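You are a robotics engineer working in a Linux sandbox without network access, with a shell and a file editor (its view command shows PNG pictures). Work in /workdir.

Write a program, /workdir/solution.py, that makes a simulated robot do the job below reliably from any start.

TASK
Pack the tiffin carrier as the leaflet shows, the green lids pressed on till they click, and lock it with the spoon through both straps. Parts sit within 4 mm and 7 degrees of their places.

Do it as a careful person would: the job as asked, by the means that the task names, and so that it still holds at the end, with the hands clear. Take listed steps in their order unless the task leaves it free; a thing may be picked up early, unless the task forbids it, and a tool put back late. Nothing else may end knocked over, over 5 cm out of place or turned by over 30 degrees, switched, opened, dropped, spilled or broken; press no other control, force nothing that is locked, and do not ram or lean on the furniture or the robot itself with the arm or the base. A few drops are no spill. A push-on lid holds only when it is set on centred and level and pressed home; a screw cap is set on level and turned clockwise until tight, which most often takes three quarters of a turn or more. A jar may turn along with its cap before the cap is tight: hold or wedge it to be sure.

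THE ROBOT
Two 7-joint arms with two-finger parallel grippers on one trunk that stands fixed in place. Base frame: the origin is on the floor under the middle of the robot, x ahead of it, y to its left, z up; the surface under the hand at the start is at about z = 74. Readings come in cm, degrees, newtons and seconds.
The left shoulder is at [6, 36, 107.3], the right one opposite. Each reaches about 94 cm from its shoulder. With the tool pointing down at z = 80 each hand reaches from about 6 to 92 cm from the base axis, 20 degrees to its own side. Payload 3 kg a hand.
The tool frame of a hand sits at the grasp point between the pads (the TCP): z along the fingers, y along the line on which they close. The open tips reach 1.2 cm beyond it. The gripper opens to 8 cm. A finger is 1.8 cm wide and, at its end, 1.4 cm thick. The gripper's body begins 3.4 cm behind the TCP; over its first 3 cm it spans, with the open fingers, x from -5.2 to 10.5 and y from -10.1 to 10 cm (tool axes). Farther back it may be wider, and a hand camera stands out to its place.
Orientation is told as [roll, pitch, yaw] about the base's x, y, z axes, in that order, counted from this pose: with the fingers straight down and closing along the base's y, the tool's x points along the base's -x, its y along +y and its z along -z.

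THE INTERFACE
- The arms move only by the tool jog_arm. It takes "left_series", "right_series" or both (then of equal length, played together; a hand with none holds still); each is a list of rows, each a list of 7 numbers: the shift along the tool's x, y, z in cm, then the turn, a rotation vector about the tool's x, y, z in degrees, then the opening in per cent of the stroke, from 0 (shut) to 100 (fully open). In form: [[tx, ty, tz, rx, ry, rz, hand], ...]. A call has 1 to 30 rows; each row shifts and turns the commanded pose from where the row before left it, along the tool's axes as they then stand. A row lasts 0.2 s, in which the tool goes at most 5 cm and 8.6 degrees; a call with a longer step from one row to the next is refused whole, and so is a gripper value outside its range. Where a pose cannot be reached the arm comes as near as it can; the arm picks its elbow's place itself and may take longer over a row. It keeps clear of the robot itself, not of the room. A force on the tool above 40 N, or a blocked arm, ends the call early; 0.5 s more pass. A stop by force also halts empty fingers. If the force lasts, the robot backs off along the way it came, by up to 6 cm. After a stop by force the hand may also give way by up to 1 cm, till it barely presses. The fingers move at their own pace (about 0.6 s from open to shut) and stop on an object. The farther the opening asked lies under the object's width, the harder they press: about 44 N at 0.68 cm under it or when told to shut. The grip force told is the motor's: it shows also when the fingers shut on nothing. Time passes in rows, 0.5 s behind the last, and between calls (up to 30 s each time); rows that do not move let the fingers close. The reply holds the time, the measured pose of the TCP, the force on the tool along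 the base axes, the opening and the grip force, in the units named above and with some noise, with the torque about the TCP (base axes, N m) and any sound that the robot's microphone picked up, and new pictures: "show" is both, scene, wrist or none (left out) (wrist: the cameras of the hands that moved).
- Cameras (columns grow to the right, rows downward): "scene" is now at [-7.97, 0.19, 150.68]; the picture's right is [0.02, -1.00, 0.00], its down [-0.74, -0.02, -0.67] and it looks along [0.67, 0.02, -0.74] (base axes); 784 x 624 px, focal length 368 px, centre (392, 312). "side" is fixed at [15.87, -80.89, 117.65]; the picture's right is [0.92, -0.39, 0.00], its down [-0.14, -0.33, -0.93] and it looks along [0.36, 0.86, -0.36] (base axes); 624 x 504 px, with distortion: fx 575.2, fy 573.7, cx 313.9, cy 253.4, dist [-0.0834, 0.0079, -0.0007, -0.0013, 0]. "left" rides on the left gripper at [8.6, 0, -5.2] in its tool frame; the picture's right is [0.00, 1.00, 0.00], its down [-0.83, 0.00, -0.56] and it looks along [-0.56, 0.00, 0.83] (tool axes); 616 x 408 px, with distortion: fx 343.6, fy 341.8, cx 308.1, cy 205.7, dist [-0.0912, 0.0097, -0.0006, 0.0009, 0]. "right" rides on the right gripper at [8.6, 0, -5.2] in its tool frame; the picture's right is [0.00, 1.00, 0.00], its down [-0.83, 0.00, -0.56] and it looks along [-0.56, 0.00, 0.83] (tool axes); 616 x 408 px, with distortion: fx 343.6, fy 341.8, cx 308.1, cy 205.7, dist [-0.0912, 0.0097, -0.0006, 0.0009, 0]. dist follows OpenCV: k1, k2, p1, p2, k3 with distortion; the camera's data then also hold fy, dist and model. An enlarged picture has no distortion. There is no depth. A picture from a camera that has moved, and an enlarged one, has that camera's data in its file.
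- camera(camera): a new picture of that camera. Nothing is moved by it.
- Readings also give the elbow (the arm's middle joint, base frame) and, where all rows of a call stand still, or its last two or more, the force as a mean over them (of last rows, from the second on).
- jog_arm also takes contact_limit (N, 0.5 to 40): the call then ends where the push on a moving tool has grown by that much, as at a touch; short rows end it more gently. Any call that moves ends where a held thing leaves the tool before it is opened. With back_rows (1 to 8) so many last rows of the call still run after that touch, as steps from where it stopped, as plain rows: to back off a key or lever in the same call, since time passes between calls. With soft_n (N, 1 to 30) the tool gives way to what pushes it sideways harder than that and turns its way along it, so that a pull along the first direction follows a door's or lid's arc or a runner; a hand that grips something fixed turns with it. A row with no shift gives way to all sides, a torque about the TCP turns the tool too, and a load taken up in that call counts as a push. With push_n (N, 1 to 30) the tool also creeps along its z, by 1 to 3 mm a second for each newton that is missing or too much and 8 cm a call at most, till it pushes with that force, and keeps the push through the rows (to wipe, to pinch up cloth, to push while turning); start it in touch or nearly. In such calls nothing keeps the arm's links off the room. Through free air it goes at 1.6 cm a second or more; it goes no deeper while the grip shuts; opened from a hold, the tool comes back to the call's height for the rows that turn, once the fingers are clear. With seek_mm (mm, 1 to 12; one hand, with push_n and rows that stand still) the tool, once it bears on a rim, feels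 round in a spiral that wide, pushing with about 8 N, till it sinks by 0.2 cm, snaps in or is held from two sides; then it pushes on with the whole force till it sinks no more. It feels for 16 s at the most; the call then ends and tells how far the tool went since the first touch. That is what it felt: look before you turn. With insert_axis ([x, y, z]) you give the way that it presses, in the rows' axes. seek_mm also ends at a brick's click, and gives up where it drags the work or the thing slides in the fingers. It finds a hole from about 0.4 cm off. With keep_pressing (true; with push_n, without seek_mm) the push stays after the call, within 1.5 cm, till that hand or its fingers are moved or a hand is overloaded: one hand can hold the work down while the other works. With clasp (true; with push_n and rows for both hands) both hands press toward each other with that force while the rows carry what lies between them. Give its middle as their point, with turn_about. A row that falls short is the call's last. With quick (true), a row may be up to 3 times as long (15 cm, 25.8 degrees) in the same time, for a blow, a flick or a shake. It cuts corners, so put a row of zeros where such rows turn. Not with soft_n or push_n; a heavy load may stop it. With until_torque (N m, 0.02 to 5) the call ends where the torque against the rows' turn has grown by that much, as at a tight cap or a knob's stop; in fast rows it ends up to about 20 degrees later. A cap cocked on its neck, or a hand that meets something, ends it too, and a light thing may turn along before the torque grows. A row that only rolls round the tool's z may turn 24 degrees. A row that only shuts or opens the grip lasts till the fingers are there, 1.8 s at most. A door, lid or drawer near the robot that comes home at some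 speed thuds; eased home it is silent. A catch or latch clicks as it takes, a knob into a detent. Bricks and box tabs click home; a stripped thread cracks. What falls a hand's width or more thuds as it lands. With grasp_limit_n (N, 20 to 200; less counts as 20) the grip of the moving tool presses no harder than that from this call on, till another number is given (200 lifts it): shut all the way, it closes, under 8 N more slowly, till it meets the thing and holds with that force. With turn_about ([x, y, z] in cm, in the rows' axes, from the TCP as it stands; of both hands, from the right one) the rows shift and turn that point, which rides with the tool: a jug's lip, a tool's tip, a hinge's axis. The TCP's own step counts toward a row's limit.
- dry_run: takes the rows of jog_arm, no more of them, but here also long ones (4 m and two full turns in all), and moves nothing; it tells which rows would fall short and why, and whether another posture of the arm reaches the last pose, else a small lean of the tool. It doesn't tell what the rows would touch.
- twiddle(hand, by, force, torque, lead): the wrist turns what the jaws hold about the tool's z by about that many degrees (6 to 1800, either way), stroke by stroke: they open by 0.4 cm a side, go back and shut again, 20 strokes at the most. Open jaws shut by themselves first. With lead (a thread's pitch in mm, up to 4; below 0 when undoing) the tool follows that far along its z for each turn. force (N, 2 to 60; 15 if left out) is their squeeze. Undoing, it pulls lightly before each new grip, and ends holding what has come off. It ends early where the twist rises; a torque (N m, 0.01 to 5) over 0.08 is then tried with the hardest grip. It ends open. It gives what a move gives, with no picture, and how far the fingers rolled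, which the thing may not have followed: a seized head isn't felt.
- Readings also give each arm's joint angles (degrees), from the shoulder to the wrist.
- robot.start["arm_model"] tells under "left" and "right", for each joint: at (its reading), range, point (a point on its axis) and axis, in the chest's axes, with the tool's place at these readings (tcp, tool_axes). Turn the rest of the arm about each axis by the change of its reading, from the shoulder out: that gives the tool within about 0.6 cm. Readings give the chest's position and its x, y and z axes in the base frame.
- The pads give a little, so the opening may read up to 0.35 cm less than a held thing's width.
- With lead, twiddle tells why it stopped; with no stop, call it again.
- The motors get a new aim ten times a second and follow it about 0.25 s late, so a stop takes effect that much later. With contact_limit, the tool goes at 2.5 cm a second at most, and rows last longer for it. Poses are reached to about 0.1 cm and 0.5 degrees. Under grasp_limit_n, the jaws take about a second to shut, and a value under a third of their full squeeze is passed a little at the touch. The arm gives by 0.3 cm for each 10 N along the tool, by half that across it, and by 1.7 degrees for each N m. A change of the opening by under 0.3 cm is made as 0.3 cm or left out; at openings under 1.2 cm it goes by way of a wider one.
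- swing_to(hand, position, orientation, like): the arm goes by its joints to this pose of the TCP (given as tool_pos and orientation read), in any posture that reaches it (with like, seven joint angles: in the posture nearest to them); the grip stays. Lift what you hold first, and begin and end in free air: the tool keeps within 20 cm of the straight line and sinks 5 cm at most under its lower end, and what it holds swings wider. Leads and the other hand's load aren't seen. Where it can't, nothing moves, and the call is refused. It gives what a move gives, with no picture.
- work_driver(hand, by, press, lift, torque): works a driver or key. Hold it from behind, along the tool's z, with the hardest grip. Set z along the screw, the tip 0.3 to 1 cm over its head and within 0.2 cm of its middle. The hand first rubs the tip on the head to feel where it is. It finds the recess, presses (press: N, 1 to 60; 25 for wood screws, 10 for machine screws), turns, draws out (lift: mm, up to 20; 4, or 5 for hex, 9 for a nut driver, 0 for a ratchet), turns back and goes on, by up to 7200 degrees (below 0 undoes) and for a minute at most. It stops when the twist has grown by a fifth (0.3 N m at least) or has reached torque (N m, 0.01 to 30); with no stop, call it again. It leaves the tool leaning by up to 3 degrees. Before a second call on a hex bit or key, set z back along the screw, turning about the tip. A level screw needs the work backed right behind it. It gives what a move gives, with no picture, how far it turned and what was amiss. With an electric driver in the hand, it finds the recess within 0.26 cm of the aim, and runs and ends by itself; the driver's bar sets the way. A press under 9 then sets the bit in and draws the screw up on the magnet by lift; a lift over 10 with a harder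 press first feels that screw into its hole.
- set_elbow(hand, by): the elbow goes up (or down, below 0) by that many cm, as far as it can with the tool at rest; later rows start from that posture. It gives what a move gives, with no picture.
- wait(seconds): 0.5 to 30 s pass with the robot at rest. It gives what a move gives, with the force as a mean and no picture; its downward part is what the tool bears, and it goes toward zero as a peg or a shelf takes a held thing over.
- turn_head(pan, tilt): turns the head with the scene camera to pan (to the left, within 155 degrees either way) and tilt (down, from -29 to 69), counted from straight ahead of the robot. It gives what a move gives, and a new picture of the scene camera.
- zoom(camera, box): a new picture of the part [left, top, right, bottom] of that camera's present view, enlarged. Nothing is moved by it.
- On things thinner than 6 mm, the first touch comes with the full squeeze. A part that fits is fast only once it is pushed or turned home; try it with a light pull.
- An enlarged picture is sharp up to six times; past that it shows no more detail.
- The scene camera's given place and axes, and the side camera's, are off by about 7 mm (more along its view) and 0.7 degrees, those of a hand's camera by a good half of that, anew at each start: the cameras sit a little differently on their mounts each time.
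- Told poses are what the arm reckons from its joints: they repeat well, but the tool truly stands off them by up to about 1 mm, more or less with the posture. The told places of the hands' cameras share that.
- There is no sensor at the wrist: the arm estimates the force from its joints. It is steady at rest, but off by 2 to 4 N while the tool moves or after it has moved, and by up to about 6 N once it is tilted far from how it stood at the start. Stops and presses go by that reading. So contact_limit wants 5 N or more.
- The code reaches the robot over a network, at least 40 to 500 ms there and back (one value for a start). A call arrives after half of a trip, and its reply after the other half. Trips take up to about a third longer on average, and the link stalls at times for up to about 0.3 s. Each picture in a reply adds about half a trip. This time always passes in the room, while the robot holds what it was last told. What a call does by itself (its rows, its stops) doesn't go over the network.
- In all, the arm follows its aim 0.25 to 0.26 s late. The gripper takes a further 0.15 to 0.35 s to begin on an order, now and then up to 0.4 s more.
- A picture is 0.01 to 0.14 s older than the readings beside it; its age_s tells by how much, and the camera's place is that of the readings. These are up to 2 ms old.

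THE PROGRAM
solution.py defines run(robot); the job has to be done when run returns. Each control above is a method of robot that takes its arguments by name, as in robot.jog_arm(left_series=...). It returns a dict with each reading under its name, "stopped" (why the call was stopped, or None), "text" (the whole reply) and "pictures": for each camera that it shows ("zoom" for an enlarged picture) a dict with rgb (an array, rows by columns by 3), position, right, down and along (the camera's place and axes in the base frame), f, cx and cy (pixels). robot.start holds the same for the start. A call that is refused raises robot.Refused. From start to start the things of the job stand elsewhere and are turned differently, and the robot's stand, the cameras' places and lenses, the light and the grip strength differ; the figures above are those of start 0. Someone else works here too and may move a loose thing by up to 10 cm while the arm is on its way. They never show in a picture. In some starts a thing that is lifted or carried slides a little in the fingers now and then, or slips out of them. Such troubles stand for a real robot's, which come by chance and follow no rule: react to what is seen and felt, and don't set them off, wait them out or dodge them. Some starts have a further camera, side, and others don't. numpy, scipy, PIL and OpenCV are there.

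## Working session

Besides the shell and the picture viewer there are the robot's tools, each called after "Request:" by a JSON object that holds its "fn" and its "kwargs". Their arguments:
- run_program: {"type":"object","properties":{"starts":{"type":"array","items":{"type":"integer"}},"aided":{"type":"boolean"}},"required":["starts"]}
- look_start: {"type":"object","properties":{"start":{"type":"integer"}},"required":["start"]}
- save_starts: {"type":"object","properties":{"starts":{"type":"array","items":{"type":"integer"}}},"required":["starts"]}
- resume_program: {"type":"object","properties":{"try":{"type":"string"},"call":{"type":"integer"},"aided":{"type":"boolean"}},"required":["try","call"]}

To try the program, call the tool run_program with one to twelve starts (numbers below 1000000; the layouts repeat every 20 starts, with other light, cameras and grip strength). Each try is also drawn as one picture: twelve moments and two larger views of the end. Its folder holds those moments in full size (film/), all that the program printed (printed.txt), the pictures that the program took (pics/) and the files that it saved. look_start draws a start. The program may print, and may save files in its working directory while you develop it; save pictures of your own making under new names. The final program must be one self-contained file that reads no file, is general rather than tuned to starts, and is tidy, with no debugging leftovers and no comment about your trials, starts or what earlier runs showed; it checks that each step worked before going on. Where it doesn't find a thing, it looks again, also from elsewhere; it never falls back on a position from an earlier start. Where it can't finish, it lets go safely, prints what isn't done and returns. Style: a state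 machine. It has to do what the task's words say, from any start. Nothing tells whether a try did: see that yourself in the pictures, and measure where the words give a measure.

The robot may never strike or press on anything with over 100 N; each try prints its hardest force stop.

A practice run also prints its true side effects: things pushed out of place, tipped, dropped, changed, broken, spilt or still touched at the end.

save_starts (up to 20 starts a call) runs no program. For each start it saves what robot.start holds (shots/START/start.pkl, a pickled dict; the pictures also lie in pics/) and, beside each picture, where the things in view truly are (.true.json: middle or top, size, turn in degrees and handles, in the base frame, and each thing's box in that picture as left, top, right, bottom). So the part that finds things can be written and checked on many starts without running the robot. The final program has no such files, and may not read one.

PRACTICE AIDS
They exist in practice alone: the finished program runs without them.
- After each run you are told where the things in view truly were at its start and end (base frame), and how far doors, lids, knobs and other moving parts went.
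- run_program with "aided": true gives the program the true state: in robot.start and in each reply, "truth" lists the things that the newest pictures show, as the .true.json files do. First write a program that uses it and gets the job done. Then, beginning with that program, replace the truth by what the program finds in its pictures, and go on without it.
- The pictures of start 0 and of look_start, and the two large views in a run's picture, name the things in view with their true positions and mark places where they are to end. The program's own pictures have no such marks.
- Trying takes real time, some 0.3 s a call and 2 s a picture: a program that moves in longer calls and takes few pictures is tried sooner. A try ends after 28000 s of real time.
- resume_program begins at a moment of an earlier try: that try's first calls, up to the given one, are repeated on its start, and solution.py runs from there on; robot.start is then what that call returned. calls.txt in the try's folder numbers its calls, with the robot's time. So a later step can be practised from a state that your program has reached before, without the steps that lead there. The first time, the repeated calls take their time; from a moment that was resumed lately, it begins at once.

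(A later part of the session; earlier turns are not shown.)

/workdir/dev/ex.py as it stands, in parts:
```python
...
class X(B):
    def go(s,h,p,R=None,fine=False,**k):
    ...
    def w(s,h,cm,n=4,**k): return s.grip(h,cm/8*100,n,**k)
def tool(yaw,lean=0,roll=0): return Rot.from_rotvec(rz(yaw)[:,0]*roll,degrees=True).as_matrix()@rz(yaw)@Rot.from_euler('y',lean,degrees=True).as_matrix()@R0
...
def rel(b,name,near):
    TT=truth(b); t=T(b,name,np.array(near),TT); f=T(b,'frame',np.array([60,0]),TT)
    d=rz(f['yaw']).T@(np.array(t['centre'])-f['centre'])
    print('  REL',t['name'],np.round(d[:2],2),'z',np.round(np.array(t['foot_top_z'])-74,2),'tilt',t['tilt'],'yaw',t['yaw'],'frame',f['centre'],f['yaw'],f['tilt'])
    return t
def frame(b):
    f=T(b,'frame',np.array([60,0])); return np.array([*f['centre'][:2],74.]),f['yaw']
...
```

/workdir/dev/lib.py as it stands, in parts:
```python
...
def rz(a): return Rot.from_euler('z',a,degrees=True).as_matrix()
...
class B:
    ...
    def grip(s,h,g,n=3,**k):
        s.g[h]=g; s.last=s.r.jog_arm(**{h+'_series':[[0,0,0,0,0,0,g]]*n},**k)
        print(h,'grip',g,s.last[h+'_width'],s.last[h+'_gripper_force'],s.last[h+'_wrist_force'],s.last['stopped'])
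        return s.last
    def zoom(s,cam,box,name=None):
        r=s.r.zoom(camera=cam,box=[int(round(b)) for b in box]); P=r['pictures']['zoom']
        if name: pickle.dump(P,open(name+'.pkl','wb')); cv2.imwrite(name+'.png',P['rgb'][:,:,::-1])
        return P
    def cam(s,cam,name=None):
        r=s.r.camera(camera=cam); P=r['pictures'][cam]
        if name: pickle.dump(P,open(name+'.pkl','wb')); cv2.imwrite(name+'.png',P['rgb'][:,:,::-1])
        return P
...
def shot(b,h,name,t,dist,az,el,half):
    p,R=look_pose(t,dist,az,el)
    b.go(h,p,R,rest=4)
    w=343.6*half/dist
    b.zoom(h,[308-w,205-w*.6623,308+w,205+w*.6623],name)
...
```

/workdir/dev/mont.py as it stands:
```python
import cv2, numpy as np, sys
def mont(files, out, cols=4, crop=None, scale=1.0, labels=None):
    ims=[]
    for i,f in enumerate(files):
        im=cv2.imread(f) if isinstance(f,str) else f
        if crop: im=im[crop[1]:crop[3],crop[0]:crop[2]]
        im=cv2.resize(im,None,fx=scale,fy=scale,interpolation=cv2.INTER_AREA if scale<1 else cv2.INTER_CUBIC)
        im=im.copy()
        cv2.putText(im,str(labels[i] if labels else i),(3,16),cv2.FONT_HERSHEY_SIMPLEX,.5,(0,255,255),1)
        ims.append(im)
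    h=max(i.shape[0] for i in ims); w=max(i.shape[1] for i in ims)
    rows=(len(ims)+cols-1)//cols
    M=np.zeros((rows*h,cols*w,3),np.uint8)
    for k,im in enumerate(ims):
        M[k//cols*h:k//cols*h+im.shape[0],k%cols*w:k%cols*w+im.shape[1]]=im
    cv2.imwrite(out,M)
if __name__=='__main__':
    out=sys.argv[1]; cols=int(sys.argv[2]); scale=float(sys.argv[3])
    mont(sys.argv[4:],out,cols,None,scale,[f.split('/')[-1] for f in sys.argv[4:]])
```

```bash
cd /workdir/runs/009_start0; head -42 printed.txt | sed 's/stops so far[^]]*//; s/the force on the tool changed.* much//' | cut -c1-170; tail -1 calls.txt
```

```text
 go [ 58.34 -14.05  75.97] err [ 0.01 -0.    1.12] F [0.2, -1.9, 1.7] w 5.81 stopped in row 3 (right hand): the force on the tool changed by as muc 
right grip 53.75 4.28 0.0 [0.0, -1.7, 1.0] None
  REL green pot lid [ 2.74 -0.22] z [7.8 8.9] tilt 0 yaw -151.0 frame [61.7, 0.1, 83.3] 105.0 0
right grip 62.5 5.0 0.0 [0.3, -1.7, 1.7] None
  REL green pot lid [ 2.74 -0.22] z [7.8 8.9] tilt 0 yaw -151.0 frame [61.7, 0.1, 83.3] 105.0 0
  REL chutney pot [-2.28 -0.01] z [5.6 8.2] tilt 0 yaw 31.0 frame [61.7, 0.1, 83.3] 105.0 0
 go [62.59 -2.46 82.72] err [0.03 0.01 0.93] F [-1.2, -2.8, 2.7] w 0.0 stopped in row 14 (right hand): the force on the tool changed by as mu 
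tip z -0.5901064735347745
  REL green pot lid [ 2.74 -0.22] z [7.8 8.9] tilt 0 yaw -151.0 frame [61.7, 0.1, 83.3] 105.0 0
 go [62.62 -2.45 81.15] err [0.01 0.02 2.5 ] F [-0.9, -2.4, 1.8] w 0.0 stopped in row 6 (right hand): the force on the tool changed by as muc 
tip z -0.5901064735347745
  REL green pot lid [ 2.74 -0.22] z [7.8 8.9] tilt 0 yaw -151.0 frame [61.7, 0.1, 83.3] 105.0 0
 go [62.63 -2.43 81.15] err [-0.01  0.03  2.5 ] F [-0.4, -1.5, 2.2] w 0.0 stopped in row 10 (right hand): the force on the tool changed by as mu 
tip z -0.5901064735347745
  REL green pot lid [ 2.74 -0.22] z [7.8 8.9] tilt 0 yaw -151.0 frame [61.7, 0.1, 83.3] 105.0 0
left grip 0 0.34 43.9 [0.7, 1.3, 0.9] None
 go [56.55 -1.28 88.3 ] err [0.01 0.01 0.21] F [0.4, 0.4, 1.2] w 0.34 stopped in row 7 (left hand):  
left grip 20 1.63 0.0 [0.0, 0.1, 1.2] None
  REL empty tiffin tin [0. 0.] z [ 9.6 14.8] tilt 0 yaw -75.0 frame [61.7, 0.1, 83.3] 105.0 0
right grip 57.49999999999999 4.66 0.2 [0.8, 0.1, 1.9] None
right grip 62.5 5.07 0.1 [0.8, 0.1, 1.9] None
right grip 56.25 4.45 1.3 [0.8, 0.1, 1.9] None
right grip 62.5 4.96 0.0 [0.8, 0.2, 2.0] None
right grip 55.00000000000001 4.42 2.1 [0.9, 0.1, 2.0] stopped in row 4 (right hand): the held thing left the tool; the commanded pose is now the measured one
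  REL small white idli [-26.13  17.25] z [22.4 24.6] tilt 0 yaw -90.0 frame [61.7, 0.1, 83.3] 105.0 0
{'name': 'small white idli', 'centre': [51.8, -29.6, 97.5], 'size': [4.5, 4.4, 2.2], 'yaw': -90.0, 'tilt': 0, 'foot_top_z': [96.4, 98.6]} 1.6
  REL small white idli [-2.38  0.02] z [11.  13.3] tilt 0 yaw 15.0 frame [61.7, 0.1, 83.3] 105.0 0
right grip 59.375 4.73 0.1 [-0.1, -0.9, 2.2] None
  REL small white idli [-2.35  0.11] z [10.2 12.4] tilt 0 yaw 15.0 frame [61.7, 0.1, 83.3] 105.0 0
  REL small white idli [-2.35  0.11] z [10.2 12.4] tilt 0 yaw 15.0 frame [61.7, 0.1, 83.3] 105.0 0
 go [ 52.4 -37.2  76.1] err [0.01 0.07 0.73] F [-0.9, 1.2, 2.9] w 5.71 stopped in row 2 (right hand): the force on the tool changed by as muc 
right grip 54.37499999999999 4.22 4.0 [-0.8, -0.5, 3.8] None
  REL small white idli [-33.34  19.29] z [0.4 2.6] tilt 0 yaw -89.0 frame [61.7, 0.1, 83.3] 105.0 0
{'name': 'small white idli', 'centre': [51.7, -37.1, 75.5], 'size': [4.5, 4.4, 2.2], 'yaw': -89.0, 'tilt': 0, 'foot_top_z': [74.4, 76.6]} 0.1
  REL small white idli [-2.35  0.11] z [10.2 12.4] tilt 0 yaw 15.0 frame [61.7, 0.1, 83.3] 105.0 0
right grip 59.375 4.73 0.0 [-0.1, 0.7, 3.2] None
  REL small white idli [-2.35  0.11] z [10.2 12.4] tilt 0 yaw 15.0 frame [61.7, 0.1, 83.3] 105.0 0
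  REL small white idli [-2.35  0.11] z [10.2 12.4] tilt 0 yaw 15.0 frame [61.7, 0.1, 83.3] 105.0 0
 go [62.9 39.1 76.3] err [ 0.09 -0.04  0.18] F [0.4, 1.2, 2.0] w 3.64 stopped in row 5 (left hand): the force on the tool passed its limit a 
left grip 0 2.28 44.2 [0.0, 1.2, 1.5] None
 go [61.7  0.1 89.6] err [0.02 0.   0.67] F [0.1, 0.6, 0.7] w 2.28 stopped in row 9 (left hand):  
left grip 37.5 2.96 0.0 [0.4, 0.2, 0.4] None
313 676.5 s jog_arm
```

```bash
cd /workdir; cat > solution.py <<'E'
import sys
sys.path.insert(0,'/workdir/dev')
from ex import *
h='right'
def run(robot):
    b=X(robot)
    c=np.array([43.3,-33.4,76.0]); R=tool(90,-18); g=np.array([0,0,.4])
    b.go(h,c-R@g+[0,0,8],R,g=55); b.go(h,c-R@g,R,fine=True,contact_limit=8); b.cam(h,'sp_pre'); b.grip(h,0)
    b.go(h,c-R@g+[0,0,5],R); t=rel(b,'spoon',c); print(t); b.cam(h,'sp_held')
    b.zoom(h,[248,308,368,388],'sp_tip')
    F,fy=frame(b); R=tool(fy,-18); u=rz(fy)[:,0]
    z=17.42
    q=lambda tip: F+(tip-17.35)*u+[0,0,z]-R@g
    b.go(h,[c[0],c[1],93],tool(90,-18))
    b.go(h,q(-9),R,fine=True); print(rel(b,'spoon',c)); b.cam(h,'sp_9'); b.zoom(h,[248,328,368,407],'sp_9z')
    b.go(h,q(-6.5),R,fine=True,contact_limit=6); b.zoom(h,[248,328,368,407],'sp_6z'); b.zoom('side',[360,160,440,225],'side6')
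    for tip in (-5,0,4.5,6.5,7.6):
        b.go(h,q(tip),R,step=.3,contact_limit=6); print(rel(b,'spoon',c))
    b.cam(h,'sp_in')
    b.w(h,4.2); print(rel(b,'spoon',c))
    b.go(h,q(7.6)-2*u+[0,0,6],R,step=1.); print(rel(b,'spoon',c))
    b.zoom('side',[330,130,470,243],'side_end')
    shot(b,h,'end_top',F+[0,0,17],24,15,80,13)
E
```

```text
(no output)
```

Request:
{"fn": "resume_program", "kwargs": {"try": "009_start0", "call": 313, "aided": true}}

```text
start 0: the program ran to its end; ended at 746 s after 41 calls; force stops 1, the hardest at 40 N; side effects: none; picture: runs/010_start0/film.png
truly, at the start (base frame, cm): tiffin carrier frame middle [61.7, 0.0, 83.3], turned 105.0 degrees; rice tin middle [46.0, 21.1, 77.0], turned -93.0 degrees; small inner plate middle [64.0, -34.5, 75.2], turned -90.0 degrees; empty tiffin tin middle [46.8, 37.5, 77.0], turned -93.0 degrees; empty tiffin tin middle [63.9, 20.8, 77.0], turned -77.0 degrees; tiffin lid middle [62.9, 39.1, 75.6], turned -175.0 degrees; tiffin handle middle [65.8, -18.9, 77.3], turned -90.0 degrees; long locking spoon middle [43.3, -25.8, 75.7], turned -90.0 degrees; chutney pot middle [50.3, -14.7, 75.7], turned -90.0 degrees; small white idli middle [51.8, -29.7, 75.5], turned -90.0 degrees; chutney pot middle [50.3, -22.2, 75.7], turned -90.0 degrees; small white idli middle [51.8, -37.2, 75.5], turned -90.0 degrees; green pot lid middle [58.1, -14.7, 74.9], turned -90.0 degrees; green pot lid middle [73.5, -23.9, 74.5], turned -95.0 degrees; lunch tray middle [54.8, -25.7, 74.9], turned -90.0 degrees; tin tray middle [54.2, 28.9, 74.7], turned -93.0 degrees
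truly, at the end (base frame, cm): tiffin carrier frame middle [61.7, 0.1, 83.3], turned 105.0 degrees; rice tin middle [61.7, 0.2, 77.0], turned -75.0 degrees; empty tiffin tin middle [61.7, 0.2, 81.6], turned -75.0 degrees; empty tiffin tin middle [61.7, 0.1, 86.2], turned -75.0 degrees; tiffin lid middle [61.7, 0.1, 89.4], turned -160.0 degrees; tiffin handle middle [61.6, 0.1, 93.7], turned -75.0 degrees; long locking spoon middle [62.2, -2.0, 91.1], turned -75.0 degrees; chutney pot middle [62.3, -2.1, 80.9], turned 31.0 degrees; small white idli middle [62.2, -2.2, 85.3], turned 15.0 degrees; small white idli middle [51.7, -37.1, 75.5], turned -89.0 degrees; green pot lid middle [58.1, -14.7, 74.9], turned -90.0 degrees; green pot lid middle [61.2, 2.8, 82.3], turned -150.0 degrees; tin tray middle [54.2, 28.9, 74.7], turned -93.0 degrees; tiffin leaflet middle [86.8, 6.7, 87.3], turned -94.0 degrees; lunch tray middle [54.8, -25.7, 74.9], turned -90.0 degrees
right grip 0 2.82 43.8 [0.4, 1.4, 0.9] None
  REL long locking spoon [-20.23  24.57] z [6.3 7.2] tilt 1 yaw -90.0 frame [61.7, 0.1, 83.3] 105.0 0
{'name': 'long locking spoon', 'centre': [43.2, -25.8, 80.8], 'size': [19.5, 3.1, 0.8], 'yaw': -90.0, 'tilt': 1, 'foot_top_z': [80.3, 81.2]}
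  REL long locking spoon [-18.63   0.02] z [16.7 17.6] tilt 1 yaw -75.0 frame [61.7, 0.1, 83.3] 105.0 0
{'name': 'long locking spoon', 'centre': [66.5, -17.9, 91.1], 'size': [19.5, 3.1, 0.8], 'yaw': -75.0, 'tilt': 1, 'foot_top_z': [90.7, 91.6]}
  REL long locking spoon [-14.8    0.03] z [16.7 17.5] tilt 1 yaw -75.0 frame [61.7, 0.1, 83.3] 105.0 0
{'name': 'long locking spoon', 'centre': [65.5, -14.2, 91.1], 'size': [19.5, 3.1, 0.8], 'yaw': -75.0, 'tilt': 1, 'foot_top_z': [90.7, 91.5]}
  REL long locking spoon [-9.7   0.11] z [16.7 17.7] tilt 1 yaw -75.0 frame [61.7, 0.1, 83.3] 105.0 0
{'name': 'long locking spoon', 'centre': [64.1, -9.3, 91.2], 'size': [19.5, 3.1, 0.8], 'yaw': -75.0, 'tilt': 1, 'foot_top_z': [90.7, 91.7]}
  REL long locking spoon [-5.19 -0.06] z [16.8 17.7] tilt 1 yaw -75.0 frame [61.7, 0.1, 83.3] 105.0 0
{'name': 'long locking spoon', 'centre': [63.1, -4.9, 91.2], 'size': [19.5, 3.1, 0.8], 'yaw': -75.0, 'tilt': 1, 'foot_top_z': [90.8, 91.7]}
  REL long locking spoon [-3.39  0.08] z [16.7 17.7] tilt 0 yaw -75.0 frame [61.7, 0.1, 83.3] 105.0 0
{'name': 'long locking spoon', 'centre': [62.5, -3.2, 91.2], 'size': [19.5, 3.1, 0.8], 'yaw': -75.0, 'tilt': 0, 'foot_top_z': [90.7, 91.7]}
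  REL long locking spoon [-2.16  0.06] z [16.7 17.6] tilt 1 yaw -75.0 frame [61.7, 0.1, 83.3] 105.0 0
{'name': 'long locking spoon', 'centre': [62.2, -2.0, 91.1], 'size': [19.5, 3.1, 0.8], 'yaw': -75.0, 'tilt': 1, 'foot_top_z': [90.7, 91.6]}
right grip 52.5 4.22 0.0 [0.4, -0.4, 0.3] None
  REL long locking spoon [-2.16  0.06] z [16.7 17.5] tilt 0 yaw -75.0 frame [61.7, 0.1, 83.3] 105.0 0
{'name': 'long locking spoon', 'centre': [62.2, -2.0, 91.1], 'size': [19.5, 3.1, 0.8], 'yaw': -75.0, 'tilt': 0, 'foot_top_z': [90.7, 91.5]}
  REL long locking spoon [-2.16  0.06] z [16.7 17.5] tilt 0 yaw -75.0 frame [61.7, 0.1, 83.3] 105.0 0
{'name': 'long locking spoon', 'centre': [62.2, -2.0, 91.1], 'size': [19.5, 3.1, 0.8], 'yaw': -75.0, 'tilt': 0, 'foot_top_z': [90.7, 91.5]}
```

```bash
cd /workdir/runs/010_start0; head -12 printed.txt | cut -c1-170; python3 ../../dev/mont.py ../../view/a.png 3 1 sp_held.png sp_9.png sp_6z.png side6.png side_end.png end_top.png
```

```text
right grip 0 2.82 43.8 [0.4, 1.4, 0.9] None
  REL long locking spoon [-20.23  24.57] z [6.3 7.2] tilt 1 yaw -90.0 frame [61.7, 0.1, 83.3] 105.0 0
{'name': 'long locking spoon', 'centre': [43.2, -25.8, 80.8], 'size': [19.5, 3.1, 0.8], 'yaw': -90.0, 'tilt': 1, 'foot_top_z': [80.3, 81.2]}
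  REL long locking spoon [-18.63   0.02] z [16.7 17.6] tilt 1 yaw -75.0 frame [61.7, 0.1, 83.3] 105.0 0
{'name': 'long locking spoon', 'centre': [66.5, -17.9, 91.1], 'size': [19.5, 3.1, 0.8], 'yaw': -75.0, 'tilt': 1, 'foot_top_z': [90.7, 91.6]}
  REL long locking spoon [-14.8    0.03] z [16.7 17.5] tilt 1 yaw -75.0 frame [61.7, 0.1, 83.3] 105.0 0
{'name': 'long locking spoon', 'centre': [65.5, -14.2, 91.1], 'size': [19.5, 3.1, 0.8], 'yaw': -75.0, 'tilt': 1, 'foot_top_z': [90.7, 91.5]}
  REL long locking spoon [-9.7   0.11] z [16.7 17.7] tilt 1 yaw -75.0 frame [61.7, 0.1, 83.3] 105.0 0
{'name': 'long locking spoon', 'centre': [64.1, -9.3, 91.2], 'size': [19.5, 3.1, 0.8], 'yaw': -75.0, 'tilt': 1, 'foot_top_z': [90.7, 91.7]}
  REL long locking spoon [-5.19 -0.06] z [16.8 17.7] tilt 1 yaw -75.0 frame [61.7, 0.1, 83.3] 105.0 0
{'name': 'long locking spoon', 'centre': [63.1, -4.9, 91.2], 'size': [19.5, 3.1, 0.8], 'yaw': -75.0, 'tilt': 1, 'foot_top_z': [90.8, 91.7]}
  REL long locking spoon [-3.39  0.08] z [16.7 17.7] tilt 0 yaw -75.0 frame [61.7, 0.1, 83.3] 105.0 0
```

View /workdir/view/a.png

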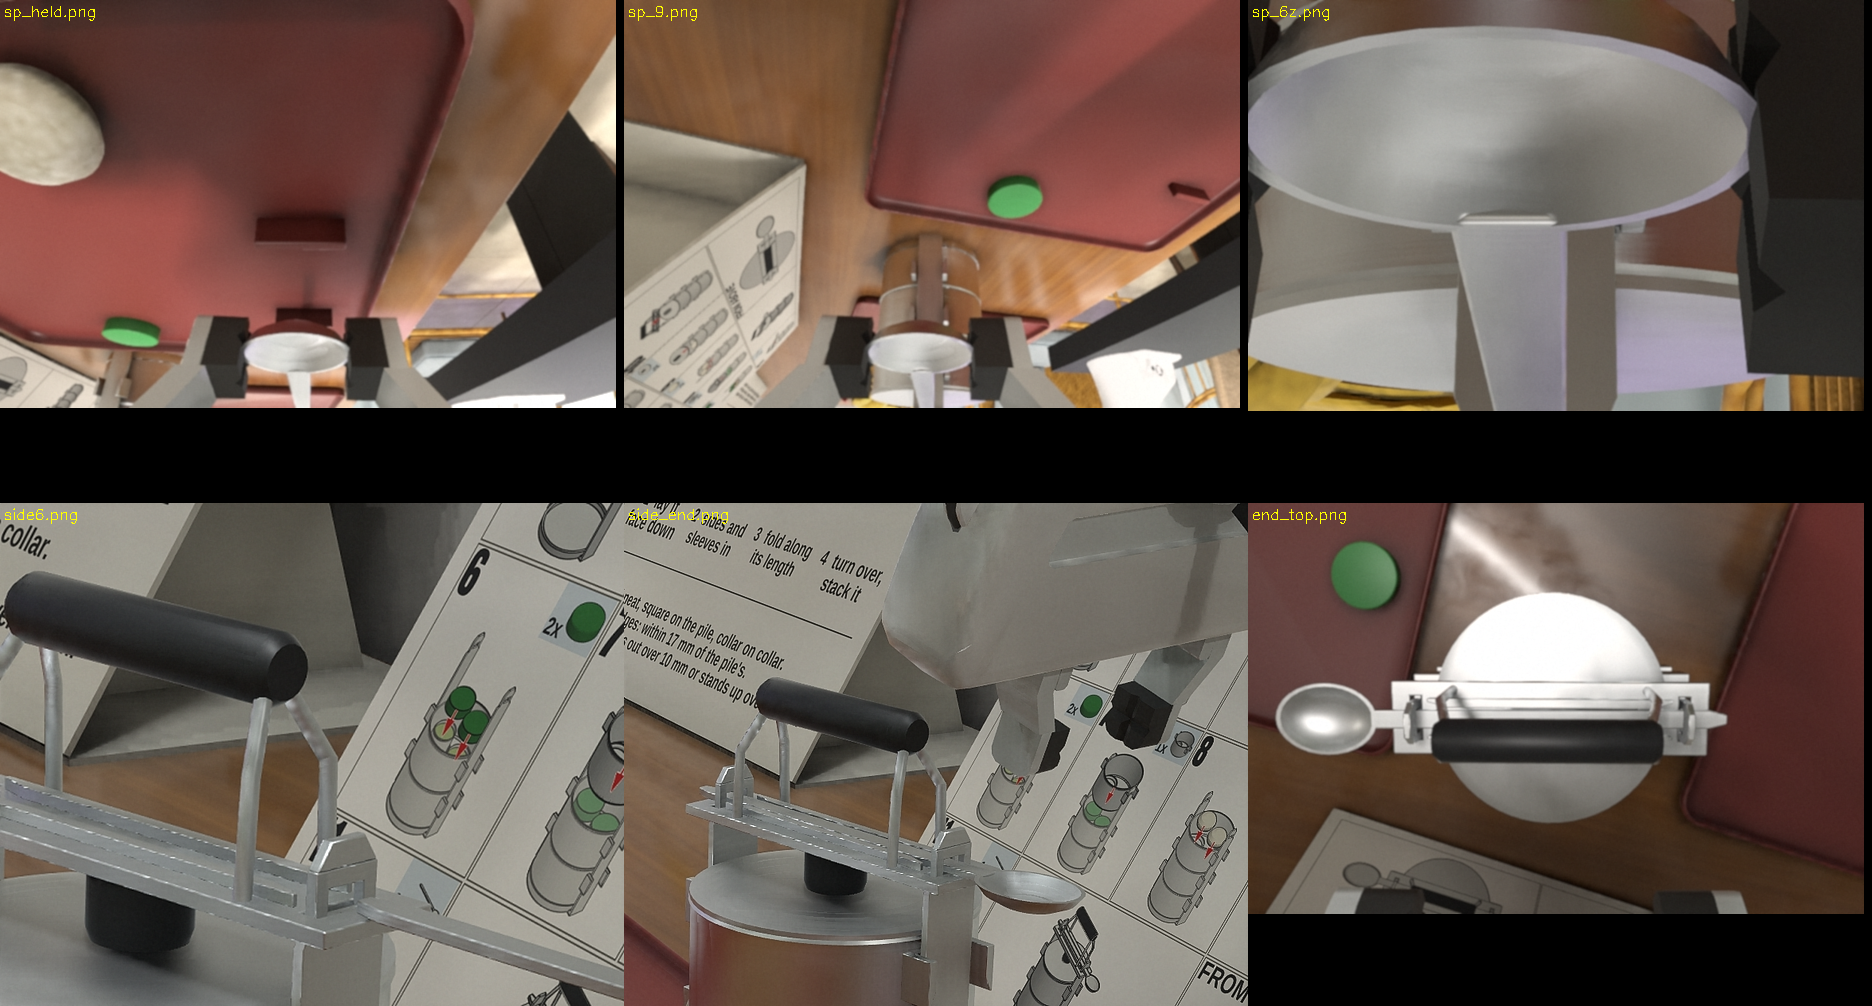

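```bash
cd /workdir; ls; ls dev runs; cat dev/lib.py; cat dev/ex.py; cat dev/geo.py
```

```text
dev
pics
runs
shots
solution.py
start0
view
dev:
__pycache__
ex.py
geo.py
lib.py
mont.py
search1.py
search2.py
search3.py
search4.py

runs:
002_start0
003_start0
004_start0
005_start0
006_start0
007_start0
008_start0
009_start0
010_start0
import numpy as np, cv2, pickle
from scipy.spatial.transform import Rotation as Rot
R0=np.diag([-1.,1,-1])
def rpy(r,p,y): return Rot.from_euler('xyz',[r,p,y],degrees=True).as_matrix()@R0
def ang(R): return Rot.from_matrix(R@R0).as_euler('xyz',degrees=True)
def rz(a): return Rot.from_euler('z',a,degrees=True).as_matrix()
CAMP=np.array([8.6,0,-5.2])
class B:
    v=False
    def __init__(s,robot):
        s.r=robot; s.last=robot.start; s.g={h:robot.start[h+'_width']/8*100 for h in('left','right')}
        s.g={h:min(100,v) for h,v in s.g.items()}
        s.cmd={h:s.pose(h) for h in s.g}
    def pose(s,h): return np.array(s.last[h+'_tool_pos']),rpy(*s.last[h+'_orientation'])
    def rows(s,h,p,R,step=4.,turn=8.,g=None,frm=None):
        p0,Ra=frm or s.cmd[h]; p=np.array(p,float)
        rv=Rot.from_matrix(Ra.T@R).as_rotvec()
        n=max(1,int(np.ceil(max(np.linalg.norm(p-p0)/step,np.degrees(np.linalg.norm(rv))/turn))))
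        out=[]; Rc=Ra
        for i in range(n):
            out.append([*map(float,Rc.T@((p-p0)/n)),*map(float,np.degrees(rv/n)),float(s.g[h] if g is None else g)])
            Rc=Rc@Rot.from_rotvec(rv/n).as_matrix()
        return out
    def go(s,h,p,R=None,step=4.,turn=8.,g=None,rest=1,**k):
        if R is None: R=s.cmd[h][1]
        if g is not None: s.g[h]=g
        rows=s.rows(h,p,R,step,turn)+[[0,0,0,0,0,0,float(s.g[h])]]*rest
        for i in range(0,len(rows),30):
            s.last=s.r.jog_arm(**{h+'_series':rows[i:i+30]},**k)
            if s.last['stopped']: break
        s.cmd[h]=s.pose(h) if s.last['stopped'] else (np.array(p,float),R)
        pp,RR=s.pose(h)
        if np.linalg.norm(pp-p)>.6: s.cmd[h]=(pp,RR)
        if s.v or s.last['stopped'] or np.linalg.norm(pp-p)>.2: print(h,'go',np.round(p,2),np.round(ang(R),1),'->',np.round(pp-p,2),round(np.degrees(Rot.from_matrix(RR.T@R).magnitude()),2),'F',s.last[h+'_wrist_force'],'w',s.last[h+'_width'],'j',s.last[h+'_joint angles'],s.last['stopped'] or '')
        return s.last
    def grip(s,h,g,n=3,**k):
        s.g[h]=g; s.last=s.r.jog_arm(**{h+'_series':[[0,0,0,0,0,0,g]]*n},**k)
        print(h,'grip',g,s.last[h+'_width'],s.last[h+'_gripper_force'],s.last[h+'_wrist_force'],s.last['stopped'])
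        return s.last
    def zoom(s,cam,box,name=None):
        r=s.r.zoom(camera=cam,box=[int(round(b)) for b in box]); P=r['pictures']['zoom']
        if name: pickle.dump(P,open(name+'.pkl','wb')); cv2.imwrite(name+'.png',P['rgb'][:,:,::-1])
        return P
    def cam(s,cam,name=None):
        r=s.r.camera(camera=cam); P=r['pictures'][cam]
        if name: pickle.dump(P,open(name+'.pkl','wb')); cv2.imwrite(name+'.png',P['rgb'][:,:,::-1])
        return P
def proj(P,X):
    X=np.asarray(X,float)-P['position']
    x=X@np.array(P['right']); y=X@np.array(P['down']); z=X@np.array(P['along'])
    x=x/z;y=y/z
    if 'dist' in P:
        k1,k2,p1,p2,_=P['dist']; r2=x*x+y*y; d=1+k1*r2+k2*r2*r2
        x,y=x*d+2*p1*x*y+p2*(r2+2*x*x),y*d+p1*(r2+2*y*y)+2*p2*x*y
    return np.stack([P['f']*x+P['cx'],P.get('fy',P['f'])*y+P['cy']],-1)
def look_pose(target,dist,az,el):
    """hand pose whose camera looks at target from azimuth az (camera heading), el degrees down"""
    R=rz(az)@Rot.from_euler('y',el-55.84,degrees=True).as_matrix()@R0
    d=R@np.array([-.5615,0,.8275])
    return np.array(target)-d*dist-R@CAMP,R
def ray(P,uv):
    uv=np.asarray(uv,float)
    x=(uv[...,0]-P['cx'])/P['f']; y=(uv[...,1]-P['cy'])/P.get('fy',P['f'])
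    if 'dist' in P:
        k1,k2,p1,p2,_=P['dist']; x0,y0=x,y
        for _ in range(8):
            r2=x*x+y*y; d=1+k1*r2+k2*r2*r2
            x,y=(x0-2*p1*x*y-p2*(r2+2*x*x))/d,(y0-p1*(r2+2*y*y)-2*p2*x*y)/d
    return x[...,None]*np.array(P['right'])+y[...,None]*np.array(P['down'])+np.array(P['along'])
def onz(P,uv,z):
    d=ray(P,uv); o=np.array(P['position']); return o+d*((z-o[2])/d[...,2])[...,None]
def load(n): return pickle.load(open(n+'.pkl','rb'))

def shot(b,h,name,t,dist,az,el,half):
    p,R=look_pose(t,dist,az,el)
    b.go(h,p,R,rest=4)
    w=343.6*half/dist
    b.zoom(h,[308-w,205-w*.6623,308+w,205+w*.6623],name)
def truth(b,name=None):
    r=b.r.camera(camera='scene')
    T=[t for t in r['truth'] if name is None or name in t['name']]
    return T
def show(b,*names):
    for t in truth(b):
        if any(n in t['name'] for n in names): print('   T',t['name'],t['centre'],'yaw',t['yaw'],'tilt',t['tilt'],t['foot_top_z'],t['size'])
from lib import *
class X(B):
    def go(s,h,p,R=None,fine=False,**k):
        if R is None: R=s.cmd[h][1]
        for i in range(3 if fine else 1):
            s.cmd[h]=s.pose(h); k.setdefault('rest',3 if fine else 2)
            p=np.array(p,float)
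            g=k.pop('g',None)
            if g is not None: s.g[h]=g
            kk={a:k[a] for a in k if a not in('step','turn','rest')}
            rows=s.rows(h,p,R,k.get('step',4.),k.get('turn',8.))+[[0,0,0,0,0,0,float(s.g[h])]]*k['rest']
            for j in range(0,len(rows),30):
                s.last=s.r.jog_arm(**{h+'_series':rows[j:j+30]},**kk)
                if s.last['stopped']: break
            s.cmd[h]=(p,R)
            e=s.pose(h)[0]-p
            if s.last['stopped'] or np.linalg.norm(e)<.04: break
        extra=[l for l in s.last['text'].split('\n') if not l.startswith(('time','left_','right_','chest','head','left j','right j','stopped','stops'))]
        if s.v or extra or s.last['stopped'] or np.linalg.norm(e)>(.08 if fine else .3): print(' go',np.round(p,2),'err',np.round(e,2),'F',s.last[h+'_wrist_force'],'w',s.last[h+'_width'],(s.last['stopped'] or '')[:70],extra or '')
        return s.last
    def w(s,h,cm,n=4,**k): return s.grip(h,cm/8*100,n,**k)
def tool(yaw,lean=0,roll=0): return Rot.from_rotvec(rz(yaw)[:,0]*roll,degrees=True).as_matrix()@rz(yaw)@Rot.from_euler('y',lean,degrees=True).as_matrix()@R0
def T(b,name,near,TT=None):
    return min([t for t in (TT or truth(b)) if name in t['name']],key=lambda t:np.linalg.norm(np.array(t['centre'][:len(near)])-near))
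def rel(b,name,near):
    TT=truth(b); t=T(b,name,np.array(near),TT); f=T(b,'frame',np.array([60,0]),TT)
    d=rz(f['yaw']).T@(np.array(t['centre'])-f['centre'])
    print('  REL',t['name'],np.round(d[:2],2),'z',np.round(np.array(t['foot_top_z'])-74,2),'tilt',t['tilt'],'yaw',t['yaw'],'frame',f['centre'],f['yaw'],f['tilt'])
    return t
def frame(b):
    f=T(b,'frame',np.array([60,0])); return np.array([*f['centre'][:2],74.]),f['yaw']
def tin(b,name,near,zb):
    t=T(b,name,np.array(near)); c=np.array(t['centre']); yaw=(t['yaw']+180)%180-180
    R=rpy(0,0,yaw); s=-1 if R[0,1]>0 else 1
    p=c+s*5.33*R[:,1]; p[2]=79.6-1.5+1.2
    b.go('left',[p[0],p[1],100],R,g=30)
    b.go('left',p+[0,0,4],R,fine=True)
    b.go('left',p,R,fine=True)
    b.grip('left',0)
    b.go('left',p+[0,0,22],R)
    F,fy=frame(b); R2=rpy(0,0,fy-180)
    q=F+s*5.33*R2[:,1]+[0,0,18.7+5.5]
    b.go('left',q,R2,fine=True)
    q[2]=74+zb+4.9+.6
    b.go('left',q,R2,step=1.)
    q[2]-=.8
    b.go('left',q,R2,step=.2,contact_limit=6)
    b.grip('left',20)
    b.go('left',b.pose('left')[0]+[0,0,20],R2)
    b.go('left',[50,35,105],rpy(0,0,-90))
    rel(b,name,F+[0,0,zb+2.6])
import numpy as np
from scipy.spatial import ConvexHull
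from lib import *
def hull(pts):
    e=ConvexHull(np.array(pts,float)).equations
    return np.unique(np.round(e,6),axis=0)
def prism(levels):
    return hull([(x,y,-h) for h,x0,x1,y0,y1 in levels for x in (x0,x1) for y in (y0,y1)])
def slab(poly,half):
    return hull([(x,y,-h) for x,h in poly for y in (-half,half)])
a=np.linspace(0,2*np.pi,25)[:-1]
BODY={'body':prism([(3.4,-2.0,2.0,-10.3,10.1),(8.5,-3.16,3.16,-10.4,10.1),(12.6,-3.16,3.16,-10.4,10.1)]),
 'rear':prism([(4.4,-5.25,-2.8,-1.75,1.75),(8.2,-5.25,-2.8,-1.75,1.75)]),
 'stalk':slab([(8.0,6.83),(8.4,7.77),(3.2,9.77),(2.8,8.83)],.5),
 'cam':slab([(11.1,6.8),(9.3,8.15),(7.55,6.2),(9.4,4.8)],1.35),
 'l7':hull([(4.45*np.cos(t),4.45*np.sin(t),-h) for t in a for h in (10.9,26)]),
 'bulge':prism([(10.9,-4.3,4.3,-10,0),(15.5,-4.3,4.3,-10,0)])}
TIP=prism([(-1.2,-.9,.9,0,1.4),(.6,-.9,.9,0,1.4)])
UP=prism([(.6,-.9,.9,.8,1.4),(2.3,-1.05,1.05,1.2,2.56),(3.4,-1.05,1.05,1.2,2.58)])
def sd(E,q): return (q@E[:,:3].T+E[:,3]).max(1)
def clear(p,R,w,pts):
    q=(pts-p)@R
    d={k:sd(E,q).min() for k,E in BODY.items()}
    f=q.copy(); f[:,1]=abs(f[:,1])-w/2
    d['tip']=sd(TIP,f).min(); d['up']=sd(UP,f).min()
    return d
def straps():
    P=[]
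    for z in list(np.arange(4,16.9,.2))+[16.85]+list(np.arange(17,18.71,.1)):
        hw=1.17 if z<=16.86 else .88 if z<=18.1 else .88-(z-18.1)*.63
        for v in np.linspace(-hw,hw,9):
            for u in (5.7,6.0,-5.7,-6.0): P.append((u,v,z))
    return np.array(P)
def tinpts(top,r=5.25):
    t=np.linspace(0,2*np.pi,160,endpoint=False)
    return np.array([(rr*np.cos(a),rr*np.sin(a),z) for a in t for rr,z in [(5.5,top)]+[(r,top-d) for d in np.arange(0,4.3,.4)]])
def tool(yaw,lean): return rz(yaw)@Rot.from_euler('y',lean,degrees=True).as_matrix()@R0
def contact(R,top,height):
    """length of the vertical contact line (from top down by height; top in tool frame) within the pad less a border"""
    s=np.linspace(0,height,60); q=top+s[:,None]*(R.T@[0,0,-1.])
    ok=(abs(q[:,0])<.75)&(q[:,2]<1.15)&(q[:,2]>-.55)
    return ok.mean()*height
```

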